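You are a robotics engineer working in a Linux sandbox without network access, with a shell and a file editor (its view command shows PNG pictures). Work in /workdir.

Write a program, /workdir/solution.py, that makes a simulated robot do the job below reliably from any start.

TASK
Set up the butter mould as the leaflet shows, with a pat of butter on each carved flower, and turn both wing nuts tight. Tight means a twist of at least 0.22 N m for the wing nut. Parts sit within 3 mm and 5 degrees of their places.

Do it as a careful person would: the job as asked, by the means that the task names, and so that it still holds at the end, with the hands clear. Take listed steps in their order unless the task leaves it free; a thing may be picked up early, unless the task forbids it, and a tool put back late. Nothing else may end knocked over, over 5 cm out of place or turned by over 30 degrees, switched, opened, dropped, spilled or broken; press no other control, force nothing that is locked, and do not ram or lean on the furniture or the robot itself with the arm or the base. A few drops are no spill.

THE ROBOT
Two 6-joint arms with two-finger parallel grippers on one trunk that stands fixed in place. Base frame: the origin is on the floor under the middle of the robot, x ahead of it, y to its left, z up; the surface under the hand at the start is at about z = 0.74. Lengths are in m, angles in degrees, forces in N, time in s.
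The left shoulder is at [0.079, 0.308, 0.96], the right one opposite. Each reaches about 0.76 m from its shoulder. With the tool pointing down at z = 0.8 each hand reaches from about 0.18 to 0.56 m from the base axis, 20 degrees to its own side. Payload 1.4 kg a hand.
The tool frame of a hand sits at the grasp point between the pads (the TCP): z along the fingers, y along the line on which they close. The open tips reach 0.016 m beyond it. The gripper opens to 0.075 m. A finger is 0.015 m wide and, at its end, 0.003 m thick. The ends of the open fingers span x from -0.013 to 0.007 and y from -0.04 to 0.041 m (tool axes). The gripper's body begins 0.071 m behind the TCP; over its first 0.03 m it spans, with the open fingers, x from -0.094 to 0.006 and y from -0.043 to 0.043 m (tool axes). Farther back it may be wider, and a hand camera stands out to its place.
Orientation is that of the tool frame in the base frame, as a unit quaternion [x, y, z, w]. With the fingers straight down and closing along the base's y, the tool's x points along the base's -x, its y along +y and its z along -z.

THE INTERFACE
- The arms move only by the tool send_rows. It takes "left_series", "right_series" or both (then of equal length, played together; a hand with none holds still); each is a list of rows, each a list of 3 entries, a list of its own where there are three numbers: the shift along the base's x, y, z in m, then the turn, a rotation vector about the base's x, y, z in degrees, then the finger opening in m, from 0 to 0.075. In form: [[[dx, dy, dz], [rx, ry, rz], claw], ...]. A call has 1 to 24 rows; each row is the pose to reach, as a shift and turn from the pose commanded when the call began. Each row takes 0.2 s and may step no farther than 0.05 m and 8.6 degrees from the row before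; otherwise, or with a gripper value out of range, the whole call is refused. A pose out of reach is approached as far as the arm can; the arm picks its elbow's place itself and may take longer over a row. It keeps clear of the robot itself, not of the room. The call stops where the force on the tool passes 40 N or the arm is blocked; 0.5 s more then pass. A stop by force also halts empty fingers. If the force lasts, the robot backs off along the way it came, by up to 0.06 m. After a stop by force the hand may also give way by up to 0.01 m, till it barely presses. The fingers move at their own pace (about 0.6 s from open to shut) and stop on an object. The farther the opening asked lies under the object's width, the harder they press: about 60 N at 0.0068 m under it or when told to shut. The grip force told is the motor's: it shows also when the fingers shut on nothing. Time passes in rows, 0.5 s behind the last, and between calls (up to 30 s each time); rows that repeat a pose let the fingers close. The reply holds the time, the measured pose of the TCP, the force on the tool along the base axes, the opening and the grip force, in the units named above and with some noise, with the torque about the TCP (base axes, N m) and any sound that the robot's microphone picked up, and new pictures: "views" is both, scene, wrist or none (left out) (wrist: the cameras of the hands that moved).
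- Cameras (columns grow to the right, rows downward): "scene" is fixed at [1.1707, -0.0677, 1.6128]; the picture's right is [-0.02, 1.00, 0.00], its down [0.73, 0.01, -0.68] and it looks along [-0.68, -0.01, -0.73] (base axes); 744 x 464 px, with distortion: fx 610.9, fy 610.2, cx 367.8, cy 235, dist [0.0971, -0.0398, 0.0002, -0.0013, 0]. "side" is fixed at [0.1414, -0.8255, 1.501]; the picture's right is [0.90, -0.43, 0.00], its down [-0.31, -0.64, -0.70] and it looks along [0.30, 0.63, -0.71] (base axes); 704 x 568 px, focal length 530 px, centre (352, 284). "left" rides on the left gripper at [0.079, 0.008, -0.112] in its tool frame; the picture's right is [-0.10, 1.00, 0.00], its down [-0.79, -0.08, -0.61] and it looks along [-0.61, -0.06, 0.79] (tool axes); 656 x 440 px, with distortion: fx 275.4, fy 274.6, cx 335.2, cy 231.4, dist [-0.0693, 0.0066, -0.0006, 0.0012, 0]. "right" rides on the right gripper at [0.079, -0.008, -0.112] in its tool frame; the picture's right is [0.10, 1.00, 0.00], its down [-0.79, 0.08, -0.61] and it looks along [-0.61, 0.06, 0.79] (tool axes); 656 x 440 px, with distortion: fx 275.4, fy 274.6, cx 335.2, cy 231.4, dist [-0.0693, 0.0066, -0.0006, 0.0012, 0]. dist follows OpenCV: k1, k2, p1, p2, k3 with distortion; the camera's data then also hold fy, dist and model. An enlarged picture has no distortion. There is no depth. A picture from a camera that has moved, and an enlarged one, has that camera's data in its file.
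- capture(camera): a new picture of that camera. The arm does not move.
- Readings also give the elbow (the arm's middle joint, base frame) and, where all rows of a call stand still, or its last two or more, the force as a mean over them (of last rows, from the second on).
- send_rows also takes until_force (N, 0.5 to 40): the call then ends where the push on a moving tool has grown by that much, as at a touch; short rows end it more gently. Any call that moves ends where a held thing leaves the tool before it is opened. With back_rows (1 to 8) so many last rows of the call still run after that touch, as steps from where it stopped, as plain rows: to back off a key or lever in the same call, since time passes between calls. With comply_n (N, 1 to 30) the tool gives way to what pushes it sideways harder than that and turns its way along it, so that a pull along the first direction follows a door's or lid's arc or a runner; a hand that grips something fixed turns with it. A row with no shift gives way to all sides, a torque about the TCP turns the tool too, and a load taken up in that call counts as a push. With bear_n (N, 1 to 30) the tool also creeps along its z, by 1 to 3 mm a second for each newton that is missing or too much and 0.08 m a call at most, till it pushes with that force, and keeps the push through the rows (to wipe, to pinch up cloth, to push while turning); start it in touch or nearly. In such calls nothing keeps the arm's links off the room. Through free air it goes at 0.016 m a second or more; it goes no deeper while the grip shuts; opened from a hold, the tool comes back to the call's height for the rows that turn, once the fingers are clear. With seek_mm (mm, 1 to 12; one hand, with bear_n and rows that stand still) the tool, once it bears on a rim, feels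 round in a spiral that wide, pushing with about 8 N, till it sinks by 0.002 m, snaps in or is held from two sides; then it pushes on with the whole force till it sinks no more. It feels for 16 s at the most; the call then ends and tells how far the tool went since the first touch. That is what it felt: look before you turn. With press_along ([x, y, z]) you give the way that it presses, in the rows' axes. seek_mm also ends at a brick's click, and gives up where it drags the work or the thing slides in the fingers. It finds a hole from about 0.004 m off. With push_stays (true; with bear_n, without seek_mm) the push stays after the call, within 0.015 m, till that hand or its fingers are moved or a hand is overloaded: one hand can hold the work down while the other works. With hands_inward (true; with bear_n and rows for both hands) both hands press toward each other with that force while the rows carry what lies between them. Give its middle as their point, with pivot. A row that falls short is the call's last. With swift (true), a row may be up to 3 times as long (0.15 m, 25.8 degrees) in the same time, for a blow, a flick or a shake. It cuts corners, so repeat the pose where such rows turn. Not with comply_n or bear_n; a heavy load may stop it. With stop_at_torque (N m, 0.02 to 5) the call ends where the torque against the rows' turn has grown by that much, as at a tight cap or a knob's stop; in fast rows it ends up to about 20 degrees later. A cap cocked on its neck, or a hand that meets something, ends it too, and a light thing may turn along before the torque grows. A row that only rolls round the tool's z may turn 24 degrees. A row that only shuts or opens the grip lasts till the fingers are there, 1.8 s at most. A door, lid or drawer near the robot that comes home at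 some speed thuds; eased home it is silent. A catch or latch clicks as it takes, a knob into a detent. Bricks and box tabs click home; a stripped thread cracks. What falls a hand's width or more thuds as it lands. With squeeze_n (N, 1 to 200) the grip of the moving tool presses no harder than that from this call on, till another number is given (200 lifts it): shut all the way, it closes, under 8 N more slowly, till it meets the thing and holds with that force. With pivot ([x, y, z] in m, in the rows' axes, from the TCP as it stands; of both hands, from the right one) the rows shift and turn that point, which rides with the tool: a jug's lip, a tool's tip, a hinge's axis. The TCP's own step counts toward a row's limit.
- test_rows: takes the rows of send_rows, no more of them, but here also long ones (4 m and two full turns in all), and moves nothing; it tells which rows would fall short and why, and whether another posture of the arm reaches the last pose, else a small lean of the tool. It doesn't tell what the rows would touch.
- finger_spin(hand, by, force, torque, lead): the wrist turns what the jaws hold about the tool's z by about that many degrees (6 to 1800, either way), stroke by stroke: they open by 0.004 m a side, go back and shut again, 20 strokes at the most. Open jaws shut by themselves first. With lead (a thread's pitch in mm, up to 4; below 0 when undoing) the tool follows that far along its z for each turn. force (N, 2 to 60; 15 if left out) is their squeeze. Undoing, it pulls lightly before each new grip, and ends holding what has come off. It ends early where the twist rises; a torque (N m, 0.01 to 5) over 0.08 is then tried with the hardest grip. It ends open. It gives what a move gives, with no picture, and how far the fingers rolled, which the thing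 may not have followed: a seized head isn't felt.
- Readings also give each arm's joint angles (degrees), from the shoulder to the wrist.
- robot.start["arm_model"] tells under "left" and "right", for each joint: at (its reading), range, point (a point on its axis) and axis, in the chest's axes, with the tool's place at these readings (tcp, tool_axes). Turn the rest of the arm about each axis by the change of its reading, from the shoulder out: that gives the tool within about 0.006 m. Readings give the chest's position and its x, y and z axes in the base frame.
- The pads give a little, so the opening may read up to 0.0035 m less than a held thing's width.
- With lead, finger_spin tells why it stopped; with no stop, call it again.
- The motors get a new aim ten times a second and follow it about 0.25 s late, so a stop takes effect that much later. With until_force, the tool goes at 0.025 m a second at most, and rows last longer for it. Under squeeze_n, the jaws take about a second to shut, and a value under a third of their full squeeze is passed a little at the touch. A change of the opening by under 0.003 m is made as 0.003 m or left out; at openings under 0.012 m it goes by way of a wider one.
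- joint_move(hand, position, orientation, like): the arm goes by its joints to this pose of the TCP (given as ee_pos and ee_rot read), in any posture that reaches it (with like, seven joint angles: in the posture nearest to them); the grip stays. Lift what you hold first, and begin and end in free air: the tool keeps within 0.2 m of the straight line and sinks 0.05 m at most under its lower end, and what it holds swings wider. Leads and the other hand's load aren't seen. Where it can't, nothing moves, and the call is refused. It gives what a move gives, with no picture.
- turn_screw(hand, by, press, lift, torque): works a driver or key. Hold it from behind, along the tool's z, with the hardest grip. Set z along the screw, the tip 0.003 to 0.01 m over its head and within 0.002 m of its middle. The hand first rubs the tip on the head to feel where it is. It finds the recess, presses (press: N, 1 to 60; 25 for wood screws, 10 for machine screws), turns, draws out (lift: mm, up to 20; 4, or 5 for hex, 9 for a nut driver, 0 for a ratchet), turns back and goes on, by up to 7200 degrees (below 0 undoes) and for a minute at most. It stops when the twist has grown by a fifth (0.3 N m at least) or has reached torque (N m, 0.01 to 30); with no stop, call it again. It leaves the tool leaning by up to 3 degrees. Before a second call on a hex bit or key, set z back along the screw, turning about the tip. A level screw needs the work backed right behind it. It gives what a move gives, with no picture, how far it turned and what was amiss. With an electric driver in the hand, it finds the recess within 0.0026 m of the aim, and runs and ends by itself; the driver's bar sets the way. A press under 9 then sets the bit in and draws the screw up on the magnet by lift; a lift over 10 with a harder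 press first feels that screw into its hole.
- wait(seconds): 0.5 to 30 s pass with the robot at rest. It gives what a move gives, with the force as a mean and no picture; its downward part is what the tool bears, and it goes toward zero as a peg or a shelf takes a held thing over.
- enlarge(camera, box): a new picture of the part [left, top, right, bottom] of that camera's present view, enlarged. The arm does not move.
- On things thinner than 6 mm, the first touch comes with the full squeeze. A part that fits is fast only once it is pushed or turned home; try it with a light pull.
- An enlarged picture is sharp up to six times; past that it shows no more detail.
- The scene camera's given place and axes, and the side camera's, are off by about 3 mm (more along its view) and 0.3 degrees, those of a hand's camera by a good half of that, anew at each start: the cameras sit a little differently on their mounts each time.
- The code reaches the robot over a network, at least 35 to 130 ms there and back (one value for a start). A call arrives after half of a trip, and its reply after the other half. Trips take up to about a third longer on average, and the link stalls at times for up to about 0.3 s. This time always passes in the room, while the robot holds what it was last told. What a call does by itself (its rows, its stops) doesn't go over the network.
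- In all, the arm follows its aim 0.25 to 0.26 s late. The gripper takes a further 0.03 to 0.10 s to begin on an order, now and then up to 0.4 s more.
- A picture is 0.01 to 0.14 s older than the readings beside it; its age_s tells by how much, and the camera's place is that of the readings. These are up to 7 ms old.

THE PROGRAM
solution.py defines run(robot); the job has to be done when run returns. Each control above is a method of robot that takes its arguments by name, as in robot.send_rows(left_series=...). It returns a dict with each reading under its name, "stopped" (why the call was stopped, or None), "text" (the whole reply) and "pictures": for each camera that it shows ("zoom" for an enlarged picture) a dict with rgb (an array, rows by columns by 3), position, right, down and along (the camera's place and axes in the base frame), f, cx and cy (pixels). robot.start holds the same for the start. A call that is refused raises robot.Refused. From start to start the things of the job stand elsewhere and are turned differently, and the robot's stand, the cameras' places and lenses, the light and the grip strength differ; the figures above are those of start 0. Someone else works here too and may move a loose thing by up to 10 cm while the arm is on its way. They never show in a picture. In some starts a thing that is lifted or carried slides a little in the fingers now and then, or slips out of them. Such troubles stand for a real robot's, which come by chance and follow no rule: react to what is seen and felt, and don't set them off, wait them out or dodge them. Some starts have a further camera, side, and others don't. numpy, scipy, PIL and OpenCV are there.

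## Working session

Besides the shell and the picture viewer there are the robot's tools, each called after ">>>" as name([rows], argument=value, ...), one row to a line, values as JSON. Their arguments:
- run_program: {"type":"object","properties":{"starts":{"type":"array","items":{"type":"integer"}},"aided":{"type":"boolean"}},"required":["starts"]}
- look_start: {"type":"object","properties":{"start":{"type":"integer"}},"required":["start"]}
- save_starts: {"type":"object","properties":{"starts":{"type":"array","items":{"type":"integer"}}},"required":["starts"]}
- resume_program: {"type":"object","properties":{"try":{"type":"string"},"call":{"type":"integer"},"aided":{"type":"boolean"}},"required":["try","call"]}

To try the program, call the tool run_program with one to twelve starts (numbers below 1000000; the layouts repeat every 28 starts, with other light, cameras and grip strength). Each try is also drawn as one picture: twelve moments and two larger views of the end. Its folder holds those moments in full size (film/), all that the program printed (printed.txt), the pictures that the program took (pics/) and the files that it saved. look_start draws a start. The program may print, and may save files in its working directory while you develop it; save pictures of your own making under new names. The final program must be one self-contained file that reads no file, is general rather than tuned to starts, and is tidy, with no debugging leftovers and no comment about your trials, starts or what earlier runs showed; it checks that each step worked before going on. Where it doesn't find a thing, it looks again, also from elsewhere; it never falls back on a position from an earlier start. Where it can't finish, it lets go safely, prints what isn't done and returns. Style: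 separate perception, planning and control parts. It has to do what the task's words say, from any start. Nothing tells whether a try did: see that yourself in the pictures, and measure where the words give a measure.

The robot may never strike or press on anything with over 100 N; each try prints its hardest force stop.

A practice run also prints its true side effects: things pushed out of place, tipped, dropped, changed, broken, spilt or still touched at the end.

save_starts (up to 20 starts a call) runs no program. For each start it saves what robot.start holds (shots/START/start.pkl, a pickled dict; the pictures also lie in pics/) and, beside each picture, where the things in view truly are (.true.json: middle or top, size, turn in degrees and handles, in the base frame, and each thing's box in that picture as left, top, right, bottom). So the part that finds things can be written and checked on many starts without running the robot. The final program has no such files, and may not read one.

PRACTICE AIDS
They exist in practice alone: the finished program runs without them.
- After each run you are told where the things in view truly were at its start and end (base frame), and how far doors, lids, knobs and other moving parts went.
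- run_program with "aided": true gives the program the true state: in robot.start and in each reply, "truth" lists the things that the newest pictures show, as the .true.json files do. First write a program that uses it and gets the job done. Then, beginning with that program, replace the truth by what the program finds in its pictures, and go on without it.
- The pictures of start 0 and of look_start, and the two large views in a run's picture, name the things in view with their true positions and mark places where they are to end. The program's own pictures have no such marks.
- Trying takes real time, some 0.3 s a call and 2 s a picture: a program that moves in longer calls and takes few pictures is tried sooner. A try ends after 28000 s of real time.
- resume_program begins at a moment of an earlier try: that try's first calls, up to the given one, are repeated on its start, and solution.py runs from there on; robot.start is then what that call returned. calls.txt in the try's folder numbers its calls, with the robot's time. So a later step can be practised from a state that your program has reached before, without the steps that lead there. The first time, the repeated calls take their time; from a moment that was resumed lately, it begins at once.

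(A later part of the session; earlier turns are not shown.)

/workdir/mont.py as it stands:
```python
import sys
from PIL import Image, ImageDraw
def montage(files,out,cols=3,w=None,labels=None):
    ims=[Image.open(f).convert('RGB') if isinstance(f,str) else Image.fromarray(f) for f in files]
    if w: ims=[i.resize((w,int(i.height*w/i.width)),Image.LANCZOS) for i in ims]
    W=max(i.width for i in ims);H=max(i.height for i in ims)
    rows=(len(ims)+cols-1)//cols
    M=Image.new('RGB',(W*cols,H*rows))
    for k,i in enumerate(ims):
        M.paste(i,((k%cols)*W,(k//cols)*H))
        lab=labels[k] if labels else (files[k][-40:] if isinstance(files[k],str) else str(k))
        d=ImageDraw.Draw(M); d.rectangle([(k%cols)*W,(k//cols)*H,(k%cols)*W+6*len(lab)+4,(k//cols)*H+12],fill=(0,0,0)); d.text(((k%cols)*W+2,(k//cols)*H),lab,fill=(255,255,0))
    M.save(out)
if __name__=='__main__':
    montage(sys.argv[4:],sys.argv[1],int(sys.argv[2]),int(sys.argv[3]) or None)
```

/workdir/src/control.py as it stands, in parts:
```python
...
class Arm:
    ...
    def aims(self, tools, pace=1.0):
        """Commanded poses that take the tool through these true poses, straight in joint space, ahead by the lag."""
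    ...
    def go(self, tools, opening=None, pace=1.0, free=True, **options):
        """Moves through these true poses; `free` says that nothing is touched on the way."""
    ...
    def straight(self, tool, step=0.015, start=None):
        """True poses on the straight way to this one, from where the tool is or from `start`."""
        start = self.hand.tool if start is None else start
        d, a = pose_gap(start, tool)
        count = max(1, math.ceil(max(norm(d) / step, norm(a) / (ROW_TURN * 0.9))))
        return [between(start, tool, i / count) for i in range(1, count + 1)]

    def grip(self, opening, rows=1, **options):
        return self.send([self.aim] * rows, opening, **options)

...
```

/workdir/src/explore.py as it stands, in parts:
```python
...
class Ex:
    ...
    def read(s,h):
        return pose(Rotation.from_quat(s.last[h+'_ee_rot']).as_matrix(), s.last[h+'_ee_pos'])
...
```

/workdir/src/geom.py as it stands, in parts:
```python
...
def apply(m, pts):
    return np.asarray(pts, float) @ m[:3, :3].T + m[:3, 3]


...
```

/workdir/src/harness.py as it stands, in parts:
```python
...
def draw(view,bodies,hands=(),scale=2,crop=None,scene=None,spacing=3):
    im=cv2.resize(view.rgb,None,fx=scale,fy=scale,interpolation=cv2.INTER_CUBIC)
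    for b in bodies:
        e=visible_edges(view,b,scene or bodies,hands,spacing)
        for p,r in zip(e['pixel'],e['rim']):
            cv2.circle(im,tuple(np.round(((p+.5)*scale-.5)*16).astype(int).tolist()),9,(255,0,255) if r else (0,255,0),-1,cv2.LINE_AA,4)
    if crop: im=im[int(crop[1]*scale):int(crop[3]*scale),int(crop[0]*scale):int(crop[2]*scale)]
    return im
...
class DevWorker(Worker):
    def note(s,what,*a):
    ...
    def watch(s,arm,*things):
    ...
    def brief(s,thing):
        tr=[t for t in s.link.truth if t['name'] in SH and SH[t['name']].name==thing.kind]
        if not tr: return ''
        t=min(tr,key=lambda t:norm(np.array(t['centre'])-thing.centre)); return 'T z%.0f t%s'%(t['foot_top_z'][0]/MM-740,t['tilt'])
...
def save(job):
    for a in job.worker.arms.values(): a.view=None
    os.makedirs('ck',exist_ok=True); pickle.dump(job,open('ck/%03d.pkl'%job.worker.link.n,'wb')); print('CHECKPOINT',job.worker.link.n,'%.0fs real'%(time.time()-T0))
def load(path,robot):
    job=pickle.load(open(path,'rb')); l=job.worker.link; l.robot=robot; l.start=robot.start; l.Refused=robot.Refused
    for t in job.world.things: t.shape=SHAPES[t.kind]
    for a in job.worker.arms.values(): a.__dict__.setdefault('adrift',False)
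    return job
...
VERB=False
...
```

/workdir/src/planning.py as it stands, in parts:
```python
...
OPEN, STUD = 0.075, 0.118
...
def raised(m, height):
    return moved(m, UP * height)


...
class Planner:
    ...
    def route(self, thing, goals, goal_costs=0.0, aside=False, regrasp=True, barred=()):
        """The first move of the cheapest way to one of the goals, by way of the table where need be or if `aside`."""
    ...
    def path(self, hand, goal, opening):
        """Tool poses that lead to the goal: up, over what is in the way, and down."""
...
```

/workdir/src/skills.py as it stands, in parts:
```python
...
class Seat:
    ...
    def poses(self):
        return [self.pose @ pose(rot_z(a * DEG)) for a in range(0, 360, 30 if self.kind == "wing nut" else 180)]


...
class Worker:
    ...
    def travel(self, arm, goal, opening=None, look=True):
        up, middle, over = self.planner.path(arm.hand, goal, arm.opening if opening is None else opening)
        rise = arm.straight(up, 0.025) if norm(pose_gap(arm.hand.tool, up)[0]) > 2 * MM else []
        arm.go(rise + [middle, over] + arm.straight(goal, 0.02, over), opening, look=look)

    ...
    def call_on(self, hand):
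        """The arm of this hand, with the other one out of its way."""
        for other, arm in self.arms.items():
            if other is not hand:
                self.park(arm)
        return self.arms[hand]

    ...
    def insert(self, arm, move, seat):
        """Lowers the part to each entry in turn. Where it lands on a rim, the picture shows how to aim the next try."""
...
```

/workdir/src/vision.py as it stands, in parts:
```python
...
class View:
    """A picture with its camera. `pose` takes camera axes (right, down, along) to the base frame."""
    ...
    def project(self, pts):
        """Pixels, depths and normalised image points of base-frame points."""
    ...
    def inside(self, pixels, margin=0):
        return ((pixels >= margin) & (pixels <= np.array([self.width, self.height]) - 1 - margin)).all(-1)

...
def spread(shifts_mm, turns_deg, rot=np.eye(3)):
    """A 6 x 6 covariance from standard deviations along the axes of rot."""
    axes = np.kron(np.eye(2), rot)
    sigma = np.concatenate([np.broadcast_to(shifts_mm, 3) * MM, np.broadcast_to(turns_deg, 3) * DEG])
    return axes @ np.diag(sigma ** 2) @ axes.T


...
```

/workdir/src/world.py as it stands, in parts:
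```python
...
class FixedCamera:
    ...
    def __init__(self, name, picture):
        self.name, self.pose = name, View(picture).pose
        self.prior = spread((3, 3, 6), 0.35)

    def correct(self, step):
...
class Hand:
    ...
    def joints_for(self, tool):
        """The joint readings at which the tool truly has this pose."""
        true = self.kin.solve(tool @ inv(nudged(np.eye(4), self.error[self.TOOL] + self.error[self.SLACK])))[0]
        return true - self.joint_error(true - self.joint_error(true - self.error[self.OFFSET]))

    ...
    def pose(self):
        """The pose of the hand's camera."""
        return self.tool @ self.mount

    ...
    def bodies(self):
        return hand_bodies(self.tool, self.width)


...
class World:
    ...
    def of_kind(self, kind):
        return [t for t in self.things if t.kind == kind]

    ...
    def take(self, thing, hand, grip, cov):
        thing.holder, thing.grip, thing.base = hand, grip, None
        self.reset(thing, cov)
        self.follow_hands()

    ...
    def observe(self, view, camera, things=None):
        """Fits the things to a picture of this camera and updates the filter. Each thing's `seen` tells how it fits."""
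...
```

```bash
cd /workdir; cat src/control.py src/skills.py src/job.py
```

```text
from planning import *

# ---------------------------------------------------------------- control

ROW_SHIFT, ROW_TURN, MAX_ROWS = 0.045, 8.0 * DEG, 24


class Lag:
    """How far each joint comes to rest from its aim: friction against the last motion, and sag. Learnt on the way."""

    def __init__(self):
        self.state = np.column_stack([np.array([0.13, 0.3, 0.25, 0.12, 0.2, 0.15]), np.zeros(6)]) * DEG
        self.cov = np.tile(np.diag([0.12 * DEG, 0.2 * DEG]) ** 2, (6, 1, 1))

    def lead(self, motion):
        return self.state[:, 0] * np.tanh(motion / (0.04 * DEG)) + self.state[:, 1]

    def learn(self, motion, travel, lag):
        self.cov[:, 0, 0] += (0.01 * DEG) ** 2
        self.cov[:, 1, 1] += (0.02 * DEG) ** 2 + (0.004 * travel) ** 2
        for j in np.flatnonzero(np.abs(motion) > 0.08 * DEG):
            row = np.array([np.sign(motion[j]), 1])
            gain = self.cov[j] @ row / (row @ self.cov[j] @ row + (0.06 * DEG) ** 2)
            self.state[j] += gain * np.clip(lag[j] - row @ self.state[j], -0.4 * DEG, 0.4 * DEG)
            self.cov[j] -= np.outer(gain, row @ self.cov[j])


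class Arm:
    """Moves one hand by true poses and looks through its camera."""

    def __init__(self, link, world, name):
        self.link, self.world, self.name = link, world, name
        self.hand = world.hands[name]
        self.kin, self.lag = self.hand.kin, Lag()
        self.aim = self.hand.reading.copy()
        self.opening = min(self.hand.width, OPEN)
        self.picture = self.view = None
        self.adrift = False

    def rows(self, aims):
        return [[d.tolist(), (a / DEG).tolist(), self.opening] for d, a in (pose_gap(self.aim, p) for p in aims)]

    def update(self, reply, aim):
        self.aim = self.hand.reading.copy() if reply["stopped"] else aim
        self.adrift |= bool(reply["stopped"])
        self.picture = reply["pictures"].get(self.name)

    def send(self, aims, opening=None, look=False, **options):
        """Plays these commanded poses. Returns why it stopped, or None."""
        self.opening = self.opening if opening is None else float(np.clip(opening, 0, OPEN))
        for first in range(0, len(aims), MAX_ROWS):
            part = aims[first:first + MAX_ROWS]
            if look and first + MAX_ROWS >= len(aims):
                options["views"] = "wrist"
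            reply = self.link.send_rows(**{self.name + "_series": self.rows(part)}, **options)
            self.world.take_reading(reply)
            self.update(reply, part[-1])
            if reply["stopped"]:
                return reply["stopped"]
        return None

    def aims(self, tools, pace=1.0):
        """Commanded poses that take the tool through these true poses, straight in joint space, ahead by the lag."""
        aims, aimed, was = [self.aim], self.kin.solve(self.aim)[0], self.hand.joints_for(self.hand.tool)
        for tool in tools:
            q = self.hand.joints_for(tool)
            goal, count = q + self.lag.lead(q - was), 1
            while True:
                leg = [aims[-1]] + [self.kin.frames(aimed + (goal - aimed) * i / count)[2] for i in range(1, count + 1)]
                gaps = [pose_gap(a, b) for a, b in zip(leg, leg[1:])]
                over = max(max(norm(d) / ROW_SHIFT, norm(a) / ROW_TURN) for d, a in gaps) / pace
                if over <= 1 or count > 200:
                    break
                count = max(count + 1, int(count * over))
            aims, aimed, was = aims + leg[1:], goal, q
        return aims[1:]

    def go(self, tools, opening=None, pace=1.0, free=True, **options):
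        """Moves through these true poses; `free` says that nothing is touched on the way."""
        before = self.hand.joints_for(self.hand.tool)
        last = self.hand.joints_for(tools[-2]) if len(tools) > 1 else before
        aims = self.aims(tools, pace)
        stopped = self.send(aims + aims[-1:], opening, **options)
        if free and not stopped:
            now = self.hand.joints_for(self.hand.tool)
            motion = self.hand.joints_for(tools[-1]) - last if len(tools) > 1 else now - before
            likely = self.kin.frames(now + self.lag.lead(motion))[2]
            if self.adrift or norm(pose_gap(likely, self.aim)[0]) > 0.012:
                self.aim, self.adrift = likely, False
            else:
                self.lag.learn(motion, np.abs(now - before).max(), self.kin.solve(self.aim)[0] - now)
        return stopped

    def straight(self, tool, step=0.015, start=None):
        """True poses on the straight way to this one, from where the tool is or from `start`."""
        start = self.hand.tool if start is None else start
        d, a = pose_gap(start, tool)
        count = max(1, math.ceil(max(norm(d) / step, norm(a) / (ROW_TURN * 0.9))))
        return [between(start, tool, i / count) for i in range(1, count + 1)]

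    def grip(self, opening, rows=1, **options):
        return self.send([self.aim] * rows, opening, **options)

    def look(self):
        """Fits the model to the picture from where the hand now is."""
        self.view = View(self.picture or self.link.capture(camera=self.name)["pictures"][self.name])
        self.picture = None
        self.world.observe(self.view, self.hand)


def go_together(paths, **options):
    """Takes both arms through their true poses, row by row."""
    aims = {arm: arm.aims(tools) for arm, tools in paths.items()}
    count = max(map(len, aims.values()))
    aims = {arm: [rows[len(rows) * i // count] for i in range(count)] + rows[-1:] for arm, rows in aims.items()}
    for first in range(0, count + 1, MAX_ROWS):
        parts = {arm: rows[first:first + MAX_ROWS] for arm, rows in aims.items()}
        reply = next(iter(aims)).link.send_rows(**{arm.name + "_series": arm.rows(p) for arm, p in parts.items()}, **options)
        next(iter(aims)).world.take_reading(reply)
        for arm, part in parts.items():
            arm.update(reply, part[-1])
        if reply["stopped"]:
            return reply["stopped"]
    return None
from control import *


class Trouble(Exception):
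    """A step did not go as planned; the job looks again and plans anew."""


class Seat:
    """A part's place in the base's frame. It is let go `drop` above it and may first touch at the `entries` above it."""

    def __init__(self, kind, x, y, z, turn=0, entries=(), drop=0):
        self.kind, self.pose = kind, pose(rot_z(turn * DEG), np.array([x, y, z]) * MM)
        self.entries, self.drop = np.array(entries) * MM, drop * MM
        self.thing = None

    def poses(self):
        return [self.pose @ pose(rot_z(a * DEG)) for a in range(0, 360, 30 if self.kind == "wing nut" else 180)]


def leaflet_steps():
    return [[Seat("carved plate", x, 0, 24, entries=[5]) for x in (-39, 39)],
            [Seat("long side", 0, y, 18, entries=[18, 6]) for y in (-29, 29)],
            [Seat("cross board", x, 0, 24, 90, entries=[50, 22]) for x in (0, -78, 78)],
            [Seat("butter pat", x, 0, 36, entries=[38], drop=23) for x in (-39, 39)],
            [Seat("pressing block", x, 0, 64, entries=[10]) for x in (-39, 39)],
            [Seat("press bar", 0, 0, 97, entries=[23])],
            [Seat("wing nut", x, 0, 120, entries=[1]) for x in (-118, 118)]]


SQUEEZE = {"butter pat": 4.0, "wing nut": 12.0}
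ON_TABLE = spread((2, 2, 0.2), (0.2, 0.2, 4))


class Worker:
    """The handling skills."""

    def __init__(self, link, world, planner):
        self.link, self.world, self.planner = link, world, planner
        self.arms = {hand: Arm(link, world, name) for name, hand in world.hands.items()}
        self.base = world.of_kind("base")[0]

    def note(self, *words):
        pass

    def travel(self, arm, goal, opening=None, look=True):
        up, middle, over = self.planner.path(arm.hand, goal, arm.opening if opening is None else opening)
        rise = arm.straight(up, 0.025) if norm(pose_gap(arm.hand.tool, up)[0]) > 2 * MM else []
        arm.go(rise + [middle, over] + arm.straight(goal, 0.02, over), opening, look=look)

    def park(self, arm):
        side = np.sign(arm.kin.foot[1])
        home = pose(tool_rot(side * 0.5, 0), (0.25, side * 0.46, 0.98))
        if norm(pose_gap(arm.hand.tool, home)[0]) > 0.05:
            self.travel(arm, home, look=False)

    def call_on(self, hand):
        """The arm of this hand, with the other one out of its way."""
        for other, arm in self.arms.items():
            if other is not hand:
                self.park(arm)
        return self.arms[hand]

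    def watch(self, arm, *things):
        arm.look()
        self.note("look", arm, things)

    def steer(self, arm, target, tolerance, tries=3):
        """Corrects by the readings till the tool is at the pose."""
        for _ in range(tries):
            if norm(pose_gap(arm.hand.tool, target)[0]) < tolerance:
                break
            arm.go([target], pace=0.3)

    def pick(self, arm, move):
        thing, hand = move.thing, arm.hand
        opening = min(move.width + 18 * MM, OPEN)
        over = apply(thing.pose, thing.shape.corners)[:, 2].max() - apply(thing.pose @ move.tool, CLOUD.hull)[:, 2].min()
        self.travel(arm, raised(thing.pose @ move.tool, over + 0.04), opening)
        self.watch(arm, thing)
        arm.go(arm.straight(raised(thing.pose @ move.tool, over + 0.005)), look=True)
        self.watch(arm, thing)
        arm.go(arm.straight(thing.pose @ move.tool, 0.006))
        self.steer(arm, thing.pose @ move.tool, 1.2 * MM)
        self.note("grasp", arm, thing.pose @ move.tool)
        arm.grip(0, squeeze_n=SQUEEZE.get(thing.kind, 200))
        self.note("width", hand.width / MM, move.width / MM)
        if not -4.5 * MM < hand.width - move.width < 2.5 * MM:
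            raise Trouble("the grip on the %s failed" % thing.kind)
        planned, grip = inv(move.tool), inv(hand.tool) @ thing.pose
        d, turn = pose_gap(planned, grip)
        if thing.kind == "pressing block":
            upright = planned[:3, 2]
            cov = spread((0.5, 0.5, 0.5), (0.4, 1, 0.4)) + spread((1, 0, 1), (0, 0, 3), planned[:3, :3])
            turn = turn * [0, 1, 0] + upright * (turn @ upright)
        elif thing.kind == "wing nut":
            cov, turn = spread((1.5, 0.7, 1.5), 9), turn * [0, 1, 0]
        else:
            cov, turn = spread((1.2, 0.2, 1.2), (0.4, 1.5, 0.25)), turn * [0, 1, 0]
        self.world.take(thing, hand, moved(planned, d * [1, 0, 1], turn), cov)
        arm.go(arm.straight(raised(hand.tool, 0.03), 0.01), look=True)
        self.watch(arm, thing)

    def let_go(self, arm, move, slack):
        """Opens the fingers a little and takes the hand straight up."""
        arm.grip(min(move.width + slack, OPEN), 2)
        self.world.put(move.thing, move.thing.pose, spread(1.5, 2), arm.hand)

    def put_down(self, arm, move):
        thing = move.thing
        self.travel(arm, raised(move.place @ inv(thing.grip), 0.02))
        self.watch(arm, thing)
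        arm.go(arm.straight(move.place @ inv(thing.grip), 0.005), free=False)
        self.let_go(arm, move, 0.012)
        flat = pose(rot_z(yaw_of(thing.pose)), (*thing.pose[:2, 3], TABLE))
        if abs(thing.pose[2, 2]) < 0.7:
            flat = flat @ pose(rot_x(math.copysign(math.pi / 2, thing.pose[2, 1])), UP * 9 * MM)
        self.world.put(thing, flat, ON_TABLE)
        arm.go(arm.straight(raised(arm.hand.tool, 0.05)), look=True)
        self.watch(arm, thing)

    def misfit(self, thing, place):
        """How far the part's lower corners are from over their places, and how high the highest is above its place."""
        corners = np.array([(x, y, 0) for x in (-0.5, 0.5) for y in (-0.5, 0.5)]) * thing.shape.size
        gaps = apply(inv(place) @ thing.pose, corners) - corners
        return np.abs(gaps[:, :2]).max(), gaps[:, 2].max()

    def insert(self, arm, move, seat):
        """Lowers the part to each entry in turn. Where it lands on a rim, the picture shows how to aim the next try."""
        thing, local = move.thing, seat.poses()[move.goal]
        offset, rng = np.zeros(3), np.random.default_rng(0)

        def tool(height):
            aimed = pose(rot_z(offset[2]), (*offset[:2], height))
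            return self.base.pose @ local @ aimed @ inv(thing.grip)

        def state():
            m = inv(self.base.pose @ local) @ thing.pose
            return np.array([*m[:2, 3], yaw_of(m)]), self.misfit(thing, self.base.pose @ local)[1]

        self.travel(arm, tool(seat.entries[0] + 0.025))
        self.watch(arm, thing, self.base)
        arm.go(arm.straight(tool(seat.entries[0] + 0.012), 0.008), look=True)
        self.watch(arm, thing, self.base)
        for entry in seat.entries:
            arm.go(arm.straight(tool(entry + 4 * MM), 0.005), free=entry == seat.entries[0], look=True)
            self.watch(arm, thing, self.base)
            self.note("align", thing, self.base.pose @ local)
            offset -= 0.5 * np.clip(state()[0], -2 * MM, 2 * MM) * (entry == seat.entries[0])
            for attempt in range(10):
                above, depth = tool(entry + 5 * MM), max(entry - 8 * MM, seat.drop - 3 * MM)
                arm.go([above] + arm.straight(tool(depth), 0.0025, above), pace=0.3, free=False, look=True)
                self.world.jolt(thing)
                self.watch(arm, thing, self.base)
                error, height = state()
                self.note("down", thing, self.base.pose @ local, entry, depth, arm.hand.force, offset)
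                if height < entry - 3 * MM:
                    break
                scatter = rng.normal(size=3) * [0.7 * MM, 0.7 * MM, 0.5 * MM / thing.shape.size[0]] * (attempt > 1)
                offset = np.clip(offset - 0.8 * error + scatter, -np.array([5 * MM, 5 * MM, 2 * DEG]), [5 * MM, 5 * MM, 2 * DEG])
            else:
                raise Trouble("the %s does not go in" % thing.kind)
        arm.go(arm.straight(tool(seat.drop - 3 * MM * (seat.drop == 0)), 0.005), free=False)
        self.note("down", thing, self.base.pose @ local, 0, 0, arm.hand.force, offset)
        self.let_go(arm, move, 0.007)
        self.world.put(thing, self.base.pose @ local, spread((1, 1, 2), 1.5), self.base)
        arm.go(arm.straight(raised(arm.hand.tool, 0.05), 0.01), look=True)
        self.watch(arm, thing, self.base)
        self.note("placed", thing, self.base.pose @ local)
        thing.base, seat.thing = self.base, thing

    def move_base(self, site):
        base = self.base
        for attempt in range(2):
            tools, site, lift = self.planner.carry_base(base, site)
            for hand, (start, _) in tools.items():
                self.travel(self.arms[hand], raised(start, 0.075), 0.045)
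                self.watch(self.arms[hand], base)
            tools, site, lift = self.planner.carry_base(base, site)
            if all(norm(pose_gap(hand.tool, ends[0])[1]) < 0.3 for hand, ends in tools.items()):
                break
        arms = {self.arms[hand]: ends for hand, ends in tools.items()}
        for arm, (start, _) in arms.items():
            arm.go(arm.straight(raised(start, 0.06)) + arm.straight(start, start=raised(start, 0.06)))
            self.steer(arm, start, 1.5 * MM)
            arm.grip(0, squeeze_n=30)
            self.note("width", arm.hand.width / MM, 16)
        first = base.pose
        studs = {arm: apply(inv(first), apply(ends[0], PAD)) for arm, ends in arms.items()}
        count = int(max(norm(pose_gap(*ends)[0]) for ends in arms.values()) / 0.012) + 2

        def tool(arm, part, height):
            m = between(*arms[arm], part)
            return moved(m, apply(between(first, site, part), studs[arm]) - apply(m, PAD) + UP * height)

        rises = np.linspace(0, lift, int(lift / 0.01) + 2)[1:]
        way = [(0, h) for h in rises] + [(p, lift) for p in np.linspace(0, 1, count)[1:]] + [(1, lift - h) for h in rises]
        go_together({arm: [tool(arm, *at) for at in way] for arm in arms})
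        a, b = sorted(arms, key=lambda arm: studs[arm][0])
        pads = [apply(arm.hand.tool, PAD) for arm in (a, b)]
        where = pose(rot_z(math.atan2(*(pads[1] - pads[0])[1::-1])), (*np.mean(pads, 0)[:2], TABLE))
        self.note("base", where, site, lift)
        self.world.put(base, where, spread((3, 3, 0.2), (0.1, 0.1, 1.5)))
        for arm in arms:
            arm.grip(0.045, 2)
        for arm in arms:
            arm.go(arm.straight(raised(arm.hand.tool, 0.08)), look=True)
            self.watch(arm, base)
from skills import *


class Job:
    def __init__(self, worker):
        self.worker, self.world, self.planner = worker, worker.world, worker.planner
        self.steps = leaflet_steps()
        self.site = None
        self.prepared = False

    def route(self, thing, seats, base_pose, aside=False):
        goals = [base_pose @ raised(p, seat.drop) for seat in seats for p in seat.poses()]
        costs = np.where(GRASPS[thing.kind].tools[:, 2, 2] < -0.999, 0, np.inf) if thing.kind == "wing nut" else 0.0
        return self.planner.route(thing, goals, costs, aside, regrasp=thing.kind not in ("long side", "cross board"))

    def prepare(self):
        base = self.worker.base
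        if self.site is None:
            self.site = self.planner.site(base)
            self.planner.reserved = [footprint(base.shape, self.site, 0.03)]
        there = self.planner.lying_on(base, self.site)
        if there:
            thing = there[0]
            move = self.route(thing, next(s for s in self.steps if s[0].kind == thing.kind), self.site, aside=True)
            self.worker.note("move", move)
            arm = self.worker.call_on(move.hand)
            self.worker.pick(arm, move)
            self.worker.put_down(arm, move)
        else:
            self.worker.move_base(self.site)
            self.planner.reserved = [footprint(base.shape, base.pose, 0.03)]
            self.prepared = True

    def advance(self):
        """Does the next piece of work. Returns False when there is none left."""
        if not self.prepared:
            self.prepare()
            return True
        seat = next((seat for step in self.steps for seat in step if not seat.thing), None)
        if seat is None:
            return False
        moves = [self.route(t, [seat], self.worker.base.pose) for t in self.world.of_kind(seat.kind) if not t.base]
        move = min((m for m in moves if m), key=lambda m: m.cost)
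        self.worker.note("move", move)
        arm = self.worker.call_on(move.hand)
        self.worker.pick(arm, move)
        if move.goal is None:
            self.worker.put_down(arm, move)
        else:
            self.worker.insert(arm, move, seat)
        return True
```

```bash
cd /workdir; cat src/harness.py solution.py; ls runs; cat t_plan.py t_look.py
```

```text
import pickle, time, os, json, sys
from job import *
import world as W
np.set_printoptions(precision=1,suppress=True,linewidth=170)
SH={k:SHAPES[f().name] for k,f in MAKE.items()}
def truth_pose(t):
    n=t['name']; c=np.array(t['centre'],float); R=rot_z(t['yaw']*DEG)
    if n=='wing nut' and t['tilt']>45:
        R=R@rot_x(math.pi/2); return pose(R,c-R[:,2]*.0115)
    c[2]=t['foot_top_z'][0]; return pose(R,c)
class Link:
    def __init__(s,robot,n=0): s.robot=robot; s.n=n; s.start=robot.start; s.clock=0; s.Refused=robot.Refused; s.truth={}
    def __getattr__(s,k):
        if k.startswith('__') or k=='robot': raise AttributeError(k)
        f=getattr(s.robot,k)
        def call(**kw):
            s.n+=1; r=f(**kw); s.clock=r.get('clock') or s.clock
            if r.get('truth'): s.truth=r['truth']
            if REC: os.makedirs('rec',exist_ok=True); pickle.dump((k,kw,r),open('rec/%03d.pkl'%s.n,'wb'))
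            if r['stopped']: print('  [%d] STOP'%s.n,r['stopped'])
            for line in r['text'].split('\n'):
                if not line.startswith(('clock','left_','right_','chest','taken','left joints','right joints','truth')) and k!='enlarge': print('  [%d] >'%s.n,line[:300])
            return r
        return call
    def __getstate__(s): return {k:v for k,v in s.__dict__.items() if k not in('robot','Refused','start')}
def draw(view,bodies,hands=(),scale=2,crop=None,scene=None,spacing=3):
    im=cv2.resize(view.rgb,None,fx=scale,fy=scale,interpolation=cv2.INTER_CUBIC)
    for b in bodies:
        e=visible_edges(view,b,scene or bodies,hands,spacing)
        for p,r in zip(e['pixel'],e['rim']):
            cv2.circle(im,tuple(np.round(((p+.5)*scale-.5)*16).astype(int).tolist()),9,(255,0,255) if r else (0,255,0),-1,cv2.LINE_AA,4)
    if crop: im=im[int(crop[1]*scale):int(crop[3]*scale),int(crop[0]*scale):int(crop[2]*scale)]
    return im
def zoom_box(view,pts,pad=8):
    px=view.project(pts)[0]; lo=np.maximum(px.min(0)-pad,0); hi=np.minimum(px.max(0)+pad,[view.width,view.height])
    return [int(lo[0]),int(lo[1]),int(hi[0]),int(hi[1])] if (hi-lo).min()>8 else None
def add_truth(w,things,cov=spread((1,1,.2),(.2,.2,1))):
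    from planning import Floor
    for t in things:
        if t['name'] in SH and t['name']!='leaflet': w.add(Thing(SH[t['name']],truth_pose(t)),cov)
    if not w.of_kind('board stand'):
        c=sorted(w.of_kind('cross board'),key=lambda t:t.pose[1,3])[-1]
        w.add(Thing(SH['board stand'],c.pose@pose(rot_z(-math.pi/2),[0,0,-.008])),cov)
    if not w.of_kind('slate'):
        a,b=w.of_kind('butter pat'); w.add(Thing(SH['butter slate'],pose(a.pose[:3,:3]@rot_z(math.pi/2),(a.pose[:3,3]+b.pose[:3,3])/2-UP*.008)),spread((3,3,.2),(.2,.2,2)))
    fl=Floor(); u=np.zeros(Floor.SIZE,np.uint8)
    lo=min(apply(t.pose,t.shape.corners)[:,0].min() for t in w.things); hi=max(apply(t.pose,t.shape.corners)[:,1].max() for t in w.things)
    Floor.paint(u,[(x,y) for x in(lo-.02,.7) for y in(-.55,hi)],1); fl.usable=u>0
    return fl

def f1(v,k=1): return '['+' '.join('%.1f'%x for x in np.asarray(v)/k)+']'
def lean_of(T): return math.degrees(math.asin(np.clip(-T[2,0],-1,1)))
class DevWorker(Worker):
    def note(s,what,*a):
        n='[%d %.0fs]'%(s.link.n,s.link.clock)
        if what=='look':
            arm,things=a; bad=[t for t in s.world.things if t.seen[1]>10 and t.seen[0]<.6]
            if bad or VERB or any(t.seen[0]<.8 for t in things): print(n,'look',arm.name[0],' '.join('%s %.2f/%d'%(t.kind[:5],*t.seen) for t in things),'| bad:',[t.kind[:5] for t in s.world.things if t.seen[1]>10 and t.seen[0]<.6])
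            im=draw(arm.view,[t for t in s.world.things if t.seen[1]],[b for h in s.world.hands.values() for b in h.bodies()],scene=s.world.things)
            os.makedirs('ov',exist_ok=True); cv2.imwrite('ov/%03d.jpg'%s.link.n,im[...,::-1],[1,85])
        elif what=='grasp': d,r=pose_gap(a[1],a[0].hand.tool); print(n,'grasp miss',f1(d,MM),f1(r,DEG))
        elif what in('align','down','placed'):
            m=inv(a[1])@a[0].pose; print(n,what,f1(m[:3,3],MM),f1(log_rot(m[:3,:3]),DEG),*(('entry %.0f cmd %.0f F'%(a[2]/MM,a[3]/MM),f1(a[4]),'off',f1(a[5]/[MM,MM,DEG]),s.brief(a[0])) if what=='down' else ()))
            if what=='placed': s.show_truth(a[0])
        elif what=='move': m=a[0]; print(n,'=== move',m.thing.kind,m.hand.name,'cost %.1f lean %.0f w %.0f'%(m.cost,lean_of(m.place@m.tool),m.width/MM),f1(m.thing.pose[:3,3],MM),'->',f1(m.place[:3,3],MM),m.goal)
        elif what=='base': print(n,'base',f1(a[0][:3,3],MM),'%.1f'%(yaw_of(a[0])/DEG),'site',f1(a[1][:3,3],MM),'%.1f'%(yaw_of(a[1])/DEG),a[2])
        else: print(n,what,*[round(x,2) if isinstance(x,float) else x for x in a])
    def watch(s,arm,*things):
        Worker.watch(s,arm,*things)
        for t in things:
            if CHEAT and not t.holder and not t.base and t.seen[0]<.6 and t.seen[1]>10:
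                tr=[x for x in s.link.truth if x['name'] in SH and SH[x['name']].name==t.kind]
                x=min(tr,key=lambda x:norm(np.array(x['centre'])-t.centre)); p=truth_pose(x)
                p=min((p@pose(rot_z(a)) for a in ((0,) if t.kind=='wing nut' else (0,math.pi))),key=lambda p:norm(pose_gap(p,t.pose)[1]))
                print('CHEAT refind',t.kind,f1(p[:3,3],MM)); s.world.put(t,p,ON_TABLE); Worker.watch(s,arm,*things)
                raise Trouble('moved')
    def brief(s,thing):
        tr=[t for t in s.link.truth if t['name'] in SH and SH[t['name']].name==thing.kind]
        if not tr: return ''
        t=min(tr,key=lambda t:norm(np.array(t['centre'])-thing.centre)); return 'T z%.0f t%s'%(t['foot_top_z'][0]/MM-740,t['tilt'])
    def show_truth(s,thing):
        tr=[t for t in s.link.truth if t['name'] in SH and SH[t['name']].name==thing.kind]
        if tr:
            t=min(tr,key=lambda t:norm(np.array(t['centre'])-thing.centre)); print('    truth',t['centre'],t['yaw'],t['tilt'],t['foot_top_z'],'est',f1(thing.centre,MM),'%.1f'%(yaw_of(thing.pose)/DEG))
def save(job):
    for a in job.worker.arms.values(): a.view=None
    os.makedirs('ck',exist_ok=True); pickle.dump(job,open('ck/%03d.pkl'%job.worker.link.n,'wb')); print('CHECKPOINT',job.worker.link.n,'%.0fs real'%(time.time()-T0))
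def load(path,robot):
    job=pickle.load(open(path,'rb')); l=job.worker.link; l.robot=robot; l.start=robot.start; l.Refused=robot.Refused
    for t in job.world.things: t.shape=SHAPES[t.kind]
    for a in job.worker.arms.values(): a.__dict__.setdefault('adrift',False)
    return job
T0=time.time()
GOLOG=[]; LOOKLOG=[]
_go=Arm.go
def go_logged(s,tools,*a,**k):
    q0=s.hand.joints_for(s.hand.tool); r=_go(s,tools,*a,**k)
    GOLOG.append(dict(n=s.link.n,arm=s.name,q0=q0,qs=[s.hand.joints_for(t) for t in tools],aim=s.kin.solve(s.aim)[0],q=s.hand.joints_for(s.hand.tool),free=k.get('free',True),lag=s.lag.state.copy(),force=s.hand.force))
    if VERB:
        d,t=pose_gap(tools[-1],s.hand.tool); g=GOLOG[-1]
        print('   go miss',f1(d,MM),f1(t,DEG),'dq',np.round((g['q']-g['qs'][-1])/DEG,2).tolist(),'aim-q',np.round((g['aim']-g['q'])/DEG,2).tolist())
    pickle.dump(GOLOG,open('go.pkl','wb'))
    return r
Arm.go=go_logged
_look=Arm.look
def look_logged(s):
    p=s.hand.tool; _look(s); d,t=pose_gap(p,s.hand.tool)
    LOOKLOG.append(dict(n=s.link.n,arm=s.name,q=s.hand.joints.copy(),reading=s.hand.reading.copy(),tool=s.hand.tool,before=p,err=s.hand.error.copy(),cam=s.hand.pose,width=s.hand.width,things=[(t.kind,t.pose.copy(),t.seen,bool(t.holder)) for t in s.world.things],held=[t.kind for t in s.world.things if t.holder is s.hand],pts=sum(t.seen[1] for t in s.world.things if t.seen[0]>.6 and not t.holder)))
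    pickle.dump(LOOKLOG,open('look.pkl','wb'))
    if VERB: print('   look moved tool',f1(d,MM),f1(t,DEG))
Arm.look=look_logged
VERB=False
CHEAT=True
REC=True

def advance(job):
    for k in range(3):
        try: r=job.advance(); break
        except Trouble as e:
            print('TROUBLE',e)
            if str(e)!='moved': raise
    save(job); return r
import sys; sys.path.insert(0,'/workdir/src')
from harness import *
import harness
def run(robot):
    harness.REC=False
    job=load('/workdir/runs/011_start3/ck/077.pkl',robot); W=job.worker; w=job.world; move=job.move
    arm=W.arms[move.hand]; t=move.thing; seat=job.steps[1][0]; local=seat.poses()[move.goal]
    place=lambda h: W.base.pose@raised(local,h)
    rng=np.random.default_rng(3)
    def state():
        m=inv(place(0))@t.pose; return f1((apply(m,C)-C)*[end,out,1],MM)+f1(log_rot(m[:3,:3]),DEG)
    out=np.sign(local[1,3]*local[1,1]); end=np.sign(apply(inv(t.grip),PAD)[0]); print(out,end)
    C=np.array([end*98,out*5,0])*MM
    for trial in range(20):
        if trial%2==0: err=pose(rot_z(rng.uniform(-.4,.4)*DEG),(rng.uniform(-1.5,1.5)*MM,rng.uniform(-1.2,1.2)*MM,rng.uniform(-1,1)*MM))
        def tool(x,y,z,pitch,roll):
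            m=pose(exp_rot([-out*roll*DEG,end*pitch*DEG,0]),C+np.array([end*x,out*y,z])*MM)@shift(*-C)
            return place(0)@err@m@inv(t.grip)
        def play(keys,step,**k):
            path=[];last=arm.hand.tool
            for key in keys:
                path+=arm.straight(tool(*key),step,last); last=path[-1]
            arm.go(path,look=True,**k); w.jolt(t); arm.look(); print(' |',state(),W.brief(t),end='')
        print('trial',trial,f1(err[:3,3],MM),'%.1f'%(yaw_of(err)/DEG),end='')
        R=0 if trial%2==0 else 4
        arm.go(arm.straight(tool(-6,2,23,2,R),.008),look=True); arm.look()
        play([(-6,2,9,2,R),(-6,1,0,2,R),(-6,-7,0,2,R),(-6,5,0,2,R),(-6,0,0,2,R)],.0015,free=False)
        for k in range(3):
            if apply(inv(place(0))@t.pose,C)[2]<2.5*MM: break
            a=8+k
            play([(-6,-a,0,2,R),(-6,a,0,2,R),(-6,-a,0,2,R),(-6,0,0,2,R)],.002,free=False)
        play([(-4,0,1,2,0),(7,0,1,2,0),(7,0,0,0,0),(6,0,-2,-1,0),(0,0,-3,0,0)],.003,free=False)
        print()
        arm.go(arm.straight(raised(arm.hand.tool,.02),.006),free=False)
002_start1
003_start1
004_start0
005_start3
005_start5
006_start3
007_start5
008_start3
009_start3
010_start3
011_start3
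012_start3
013_start3
014_start3
015_start3
016_start3
017_start3
018_start3
019_start3
import sys; sys.path.insert(0,'src')
from harness import *
from planning import *
from lay import truth
def make(s):
    st=pickle.load(open(f'shots/{s}/start.pkl','rb')); w=World(st); fl=add_truth(w,truth(s)); return w,Planner(w,fl)
SEATS=[('carved plate',shift(x*.039,0,.022)) for x in(-1,1)]+[('long side',shift(0,y*.029,.016)) for y in(-1,1)]+[('cross board',pose(rot_z(math.pi/2),(x*.078,0,.022))) for x in(0,-1,1)]+[('butter pat',shift(x*.039,0,.057)) for x in(-1,1)]+[('pressing block',shift(x*.039,0,.062)) for x in(-1,1)]+[('press bar',shift(0,0,.095))]+[('wing nut',shift(x*.118,0,.119)) for x in(-1,1)]
def lean(T): return math.degrees(math.asin(np.clip(T[2,0]*-1,-1,1)))
for s in map(int,sys.argv[1:]):
    w,P=make(s); base=w.of_kind('base')[0]; t0=time.time()
    where=P.site(base); there=P.lying_on(base,where); cb=P.carry_base(base,where); print('lift',cb and cb[2],end=' '); P.reserved=[footprint(base.shape,where,.03)]
    print(s,'site',where[:2,3]/MM,round(yaw_of(where)/DEG),[t.kind[:3] for t in there],end=' | ')
    def goals(k,m): return [where@m@pose(rot_z(a*DEG)) for a in (range(0,360,30) if k=='wing nut' else (0,180))]
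    def gc(k): return np.where(GRASPS[k].tools[:,2,2]<-.999,0,np.inf) if k=='wing nut' else 0
    for t in there:
        m=P.route(t,sum((goals(k,m) for k,m in SEATS if k==t.kind),[]),gc(t.kind),aside=True)
        if not m: print('NO aside',t.kind,end=' '); continue
        t.pose=m.place
    base.pose=where; P.reserved=[footprint(base.shape,where,.02)]
    for k,seat in SEATS:
        for n in range(4):
            ms=[P.route(t,goals(k,seat),gc(k),regrasp='board' not in k and 'side' not in k) for t in w.of_kind(k) if not t.base]
            ms=[m for m in ms if m]
            if not ms: print('NONE',k,[np.linalg.norm(t.pose[:2,3]-[.06,np.sign(t.pose[1,3])*.3]).round(3) for t in w.of_kind(k) if not t.base],end=' '); break
            m=min(ms,key=lambda m:m.cost); m.thing.pose=m.place
            if m.goal is None: print('~',end=''); continue
            if k=='butter pat': m.thing.pose=raised(m.place,-.023)
            m.thing.base=base; print('%s%s%d:%.1f'%(k[:2],m.hand.name[0].upper(),lean(m.place@m.tool),m.cost),end=' '); break
    print('%.0fs'%(time.time()-t0))
import sys; sys.path.insert(0,'src')
from harness import *
d=sys.argv[1]
st=pickle.load(open(d+'/start.pkl','rb')); w=World(st)
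L=pickle.load(open(d+'/look.pkl','rb'))
np.set_printoptions(precision=2,suppress=True,linewidth=200)
for name in('left','right'):
    H=w.hands[name]; last=None
    print(name)
    for l in L:
        if l['arm']!=name: continue
        qt=H.kin.solve(l['tool'])[0]; qr=H.kin.solve(l['reading'])[0]
        dd,tt=pose_gap(l['before'],l['tool'])
        print(l['n'],'q',np.round(l['q']/DEG).astype(int),'err',(qt-qr)/DEG,'corr',f1(dd,MM),f1(tt,DEG),int(l['pts']),l['held'])
    print(l['err'][:6]/DEG,l['err'][6:10]/DEG,l['err'][10:13]/MM,l['err'][13:16]/DEG)
```

```bash
cd /workdir; cat t_ba.py t_but2.py; cat dev.py | head -50; ls runs/002_start1/pics | head -30; for f in $(ls runs/00*/pics/*zoom*.json | head -2); do echo $f; cat $f; echo; done; cat start0/pics/000_scene.json
```

```text
import sys; sys.path.insert(0,'/workdir/src')
from harness import *
from mont import montage
np.set_printoptions(precision=2,suppress=True,linewidth=170)
MK={'base':make_base,'long side':make_long,'cross board':make_cross,'carved plate':make_plate,'butter pat':make_butter,'pressing block':make_block,'press bar':make_bar,'wing nut':make_nut,'board stand':make_rack,'slate':make_slate}
def local(view,body,e):
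    eye = apply(inv(body.pose), view.pose[:3, 3]); lines = body.shape.lines
    for x, radius, low, high, weight in body.shape.rods:
        to_eye = eye[:2] - [x, 0]
        if norm(to_eye) > radius * 1.2:
            for way in (-1, 1):
                a = math.atan2(to_eye[1], to_eye[0]) + way * math.acos(radius / norm(to_eye))
                px, py = x + radius * math.cos(a), radius * math.sin(a)
                faces = [f(a + b) for b in (-0.3, 0.3) for f in (math.cos, math.sin, lambda _: 0)]
                lines = np.vstack([lines, [px, py, low, px, py, high, *faces, 0, weight]])
    L=lines[np.minimum(e['line'],len(lines)-1)]; pts=L[:,:3]+(L[:,3:6]-L[:,:3])*e['part'][:,None]; f1,f2=L[:,6:9],L[:,9:12]
    return pts+L[:,12:13]*(np.where(e['rim'][:,None],e['across'],unit(f1+f2))-(f1+f2)/(1+(f1*f2).sum(1))[:,None])
def ba(kind,names,S,sp=.002,sr=.5):
    d=dict(D); n=len(names); st=np.zeros(n+6*len(S))
    for blur in (3,3,2,2,1.5,1.5,1,1,1,1):
        sh=MK[kind](d); per=[MK[kind]({**d,k:d[k]+.01}) for k in names]
        A=np.diag(np.r_[np.ones(n)/1.5**2,np.tile([1/sp**2]*3+[1/(sr*DEG)**2]*3,len(S))]); g=-A@st; rs=[]; sup=[]
        for j,(z,b,sc,hands,m) in enumerate(S):
            b.shape=sh; e=visible_edges(z,b,sc,hands,3); off,stg=find_edges(z,e,int(3*blur)+1); r,w=match(off,stg,np.zeros(len(off)),blur)
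            R=pull_rows(z,apply(b.pose,e['local']),e['normal'],b.pose[:3,3]); J=np.zeros((len(r),len(st))); J[:,n+6*j:n+6*j+6]=R
            l0=local(z,b,e)
            for i,s2 in enumerate(per): J[:,i]=((local(z,Body(s2,b.pose),e)-l0)@b.pose[:3,:3].T*R[:,:3]).sum(1)/.01
            w=w/blur**2; A+=J.T@(J*w[:,None]); g+=J.T@(w*r); rs.append(np.sqrt((w*r*r).sum()/w.sum())); sup.append(support(z,b,sc,hands)[0])
        dx=np.linalg.solve(A,g); st+=dx
        for i,k in enumerate(names): d[k]+=dx[i]
        for j,s in enumerate(S): s[4].set(st[n+6*j:n+6*j+6])
    sd=np.sqrt(np.diag(np.linalg.inv(A)))
    print(kind,' '.join('%s=%.2f(%.2f)'%(k,d[k],sd[i]) for i,k in enumerate(names)),np.array(rs),np.array(sup))
    return d
if __name__=='__main__':
    R='runs/011_start3/'; L={l['n']:l for l in pickle.load(open(R+'look.pkl','rb'))}; S=[]
    for n,ck in ((26,25),(28,25),(37,38),(38,38),(55,55),(69,69),(62,55),(40,38)):
        job=pickle.load(open(R+'ck/%03d.pkl'%ck,'rb')); l=L[n]; H=job.world.hands[l['arm']]
        r=pickle.load(open(R+'rec/%03d.pkl'%n,'rb'))[2]; v=View(r['pictures'][l['arm']]); v.pose=l['tool']@H.mount
        sc=[Body(t.shape,t.pose) for t in job.world.things]; b=sc[job.world.things.index(job.worker.base)]; hands=hand_bodies(l['tool'],r[l['arm']+'_width'])
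        if len(visible_edges(v,b,sc,hands)['pixel'])<60: continue
        m=Mover(b,b.pose[:3,3]); search([v],[b],m,spread(2,.5),sc,hands); S.append((v,b,sc,hands,Mover(b,b.pose[:3,3])))
    ba('base','by bz gx gy gw gd px pd pr ph sx sr sh tr th'.split(),S)
    ims=[draw(z,[b],hands,2,scene=sc,spacing=4,crop=(160,0,560,330)) for z,b,sc,hands,m in S[:4]]
    montage(ims,'v/a.png',2)
from t_ba import *
import t_ba
R='runs/014_start3/'
L={l['n']:l for l in pickle.load(open(R+'look.pkl','rb'))}
ims=[]
for ns in ((167,168,179,180),(171,172,173,174,185,186,187)):
    S=[]
    for n in ns:
        r=pickle.load(open(R+'rec/%03d.pkl'%n,'rb'))[2]; l=L[n]; v=View(r['pictures'][l['arm']]); v.pose=l['cam']
        sc=[Body(SHAPES[k],p.copy()) for k,p,s,h in l['things']]
        for b,(k,p,s,h) in zip(sc,l['things']):
            if k=='butter pat' and (h or (len(ns)==4 and s[1]>80 and p[1,3]<-.2)):
                c=apply(p,UP*.014); t=min((t for t in r['truth'] if t['name']==k),key=lambda t:norm(t['centre']-c))
                b.pose=moved(p,t['centre']-c); S.append((v,b,sc,hand_bodies(l['tool'],l['width']),Mover(b,b.pose[:3,3])))
    ba('butter pat','ux uy uz ur'.split(),S,.0004,3)
    for z,b,sc,hands,m in S[1:4]: 
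        print(m.state[:3]/MM,m.state[3:]/DEG)
        c=z.project(apply(b.pose,UP*.014))[0]; ims.append(draw(z,[b],hands,4,scene=sc,spacing=4,crop=(max(0,c[0]-65),max(0,c[1]-80),c[0]+65,c[1]+80)))
montage(ims,'v/a.png',3)
import sys,pickle,json,glob,time; sys.path.insert(0,'/workdir/src')
from vision import *
from kin import *
from mont import montage
np.set_printoptions(precision=2,suppress=True,linewidth=170)
def truth_pose(t):
    n=t['name']; c=np.array(t['centre'],float); R=rot_z(t['yaw']*DEG)
    if n=='wing nut' and t['tilt']>45:
        R=R@rot_x(math.pi/2); return pose(R,c-R[:,2]*.0115)
    c[2]=t['foot_top_z'][0]; return pose(R,c)
def draw(view,bodies,hands=(),scale=2,crop=None,scene=None,spacing=2.5):
    im=cv2.resize(view.rgb,None,fx=scale,fy=scale,interpolation=cv2.INTER_CUBIC)
    for b in bodies:
        e=visible_edges(view,b,scene or bodies,hands,spacing)
        for p,r in zip(e['pixel'],e['rim']):
            cv2.circle(im,tuple(np.round(((p+.5)*scale-.5)*16).astype(int).tolist()),10,(255,0,255) if r else (0,255,0),-1,cv2.LINE_AA,4)
    for b in hands:
        for _,c in b.shape.solids:
            px,d,_=view.project(apply(b.pose,c)); 
            h=cv2.convexHull(((px+.5)*scale).astype(np.int32)); cv2.polylines(im,[h],True,(0,255,255),1)
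    if crop: im=im[int(crop[1]*scale):int(crop[3]*scale),int(crop[0]*scale):int(crop[2]*scale)]
    return im
def save(im,f='/workdir/v/a.png'): cv2.imwrite(f,im[...,::-1])
def readpose(r,h): return pose(Rotation.from_quat(r[h+'_ee_rot']).as_matrix(), r[h+'_ee_pos'])
000_left.json
000_left.png
000_right.json
000_right.png
000_scene.json
000_scene.png
000_side.json
000_side.png
runs/003_start1/pics/001_zoom.json
{"position": [0.1114, 0.8979, 1.3962], "right": [-0.8669, -0.4985, 0.0], "down": [-0.3214, 0.5589, -0.7644], "along": [0.3811, -0.6626, -0.6447], "f": 3095.0, "cx": 1234.6, "cy": 1240.9, "age_s": 0.084}
runs/003_start1/pics/002_zoom.json
{"position": [0.1114, 0.8979, 1.3962], "right": [-0.8669, -0.4985, 0.0], "down": [-0.3214, 0.5589, -0.7644], "along": [0.3811, -0.6626, -0.6447], "f": 3095.0, "cx": 710.3, "cy": 1240.9, "age_s": 0.081}
{"position": [1.1707, -0.0677, 1.6128], "right": [-0.0181, 0.9998, 0.0], "down": [0.7295, 0.0132, -0.6838], "along": [-0.6837, -0.0124, -0.7297], "f": 610.9, "cx": 367.8, "cy": 235.0, "fy": 610.2, "dist": [0.0971, -0.0398, 0.0002, -0.0013, 0], "model": "radial", "age_s": 0.086}
```

```bash
cd /workdir; python - <<'EOF'
import re
p='src/control.py'; s=open(p).read()
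s=s.replace('''        for tool in tools:
            q = self.hand.joints_for(tool)
            goal, count''','''        for tool, before in zip(tools, [None, *tools]):
            if tool is before:
                aims.append(aims[-1])
                continue
            q = self.hand.joints_for(tool)
            goal, count''')
open(p,'w').write(s)
p='src/skills.py'; s=open(p).read()
s=s.replace('''    def steer(self''','''    def glance(self, points, *things):
        """Fits the model to an enlarged picture of these points from the scene camera."""
        camera = self.world.cameras["scene"]
        box = camera.box_round(points)
        if box:
            view = View(self.link.enlarge(camera="scene", box=box)["pictures"]["zoom"])
            self.world.observe(view, camera)
            self.note("glance", view, things)

    def steer(self''')
open(p,'w').write(s)
p='src/world.py'; s=open(p).read()
s=s.replace('''        self.name, self.pose = name, View(picture).pose
        self.prior = spread((3, 3, 6), 0.35)
''','''        self.name, self.view = name, View(picture)
        self.pose = self.view.pose
        self.prior = spread((3, 3, 6), 0.35)

    def box_round(self, points, least=130):
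        """The part of the picture to enlarge for these points, or None if they are out of view."""
        self.view.pose = self.pose
        pixels, size = self.view.project(points)[0], np.array([self.view.width, self.view.height])
        if not self.view.inside(pixels).any():
            return None
        half = size / size[0] * min(max(((np.ptp(pixels, axis=0) + 16) / size * size[0]).max(), least), size[0]) / 2
        middle = np.clip((pixels.min(0) + pixels.max(0)) / 2, half, size - half)
        return [int(v) for v in (*(middle - half), *(middle + half))]
''')
open(p,'w').write(s)
p='src/harness.py'; s=open(p).read()
s=s.replace('''        elif what=='grasp':''','''        elif what=='glance':
            view,things=a
            if VERB or any(t.seen[0]<.8 for t in things): print(n,'glance',' '.join('%s %.2f/%d'%(t.kind[:5],*t.seen) for t in things),'| bad:',[t.kind[:5] for t in s.world.things if t.seen[1]>10 and t.seen[0]<.6])
            im=draw(view,[t for t in s.world.things if t.seen[1]],[b for h in s.world.hands.values() for b in h.bodies()],scene=s.world.things,spacing=5)
            os.makedirs('ov',exist_ok=True); cv2.imwrite('ov/%03d.jpg'%s.link.n,im[...,::-1],[1,85])
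        elif what=='grasp':''')
s=s.replace('''    for a in job.worker.arms.values(): a.__dict__.setdefault('adrift',False)
''','''    for a in job.worker.arms.values(): a.__dict__.setdefault('adrift',False)
    for c in job.world.cameras.values():
        if not hasattr(c,'view'): c.view=View(pickle.load(open(os.path.dirname(path)+'/../../011_start3/start.pkl','rb'))['pictures'][c.name])
''')
open(p,'w').write(s)
EOF
ls runs/011_start3 runs/014_start3
cat > solution.py <<'EOF'
import sys; sys.path.insert(0,'/workdir/src')
from harness import *
import harness
def run(robot):
    job=load('/workdir/runs/014_start3/ck/165.pkl',robot); W=job.worker; w=job.world
    seat=job.steps[3][0]
    moves=[job.route(t,[seat],W.base.pose) for t in w.of_kind(seat.kind) if not t.base]
    move=min((m for m in moves if m),key=lambda m:m.cost); W.note('move',move)
    arm=W.call_on(move.hand); thing=move.thing; hand=arm.hand
    opening=min(move.width+18*MM,OPEN)
    W.travel(arm,raised(thing.pose@move.tool,.05),opening); W.watch(arm,thing)
    arm.go(arm.straight(raised(thing.pose@move.tool,.016)),look=True); W.watch(arm,thing)
    arm.go(arm.straight(thing.pose@move.tool,.006),look=True); W.watch(arm,thing); W.note('grasp',arm,thing.pose@move.tool)
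    save(job)
    W.glance(apply(thing.pose,thing.shape.corners),thing)
    arm.grip(0,squeeze_n=4,look=True); print(hand.width); W.glance(apply(thing.pose,thing.shape.corners),thing); save(job)
    W.world.take(thing,hand,inv(hand.tool)@thing.pose,spread(.01,.01))
    for k in range(2):
        arm.go(arm.straight(raised(hand.tool,.015),.01),look=True); W.link.enlarge(camera='scene',box=w.cameras['scene'].box_round(apply(thing.pose,thing.shape.corners))); print(hand.width,W.brief(thing)); save(job)
    place=W.base.pose@seat.poses()[move.goal]
    W.travel(arm,raised(place,.055)@inv(thing.grip)); print(hand.width,W.brief(thing));W.link.enlarge(camera='scene',box=w.cameras['scene'].box_round(apply(thing.pose,thing.shape.corners))); save(job)
EOF
```

```text
runs/011_start3:
calls.txt
ck
film
film.png
go.pkl
look.pkl
ov
pics
printed.txt
rec
solution.py
start.pkl

runs/014_start3:
calls.txt
ck
film
film.png
go.pkl
look.pkl
ov
pics
printed.txt
rec
solution.py
start.pkl
```

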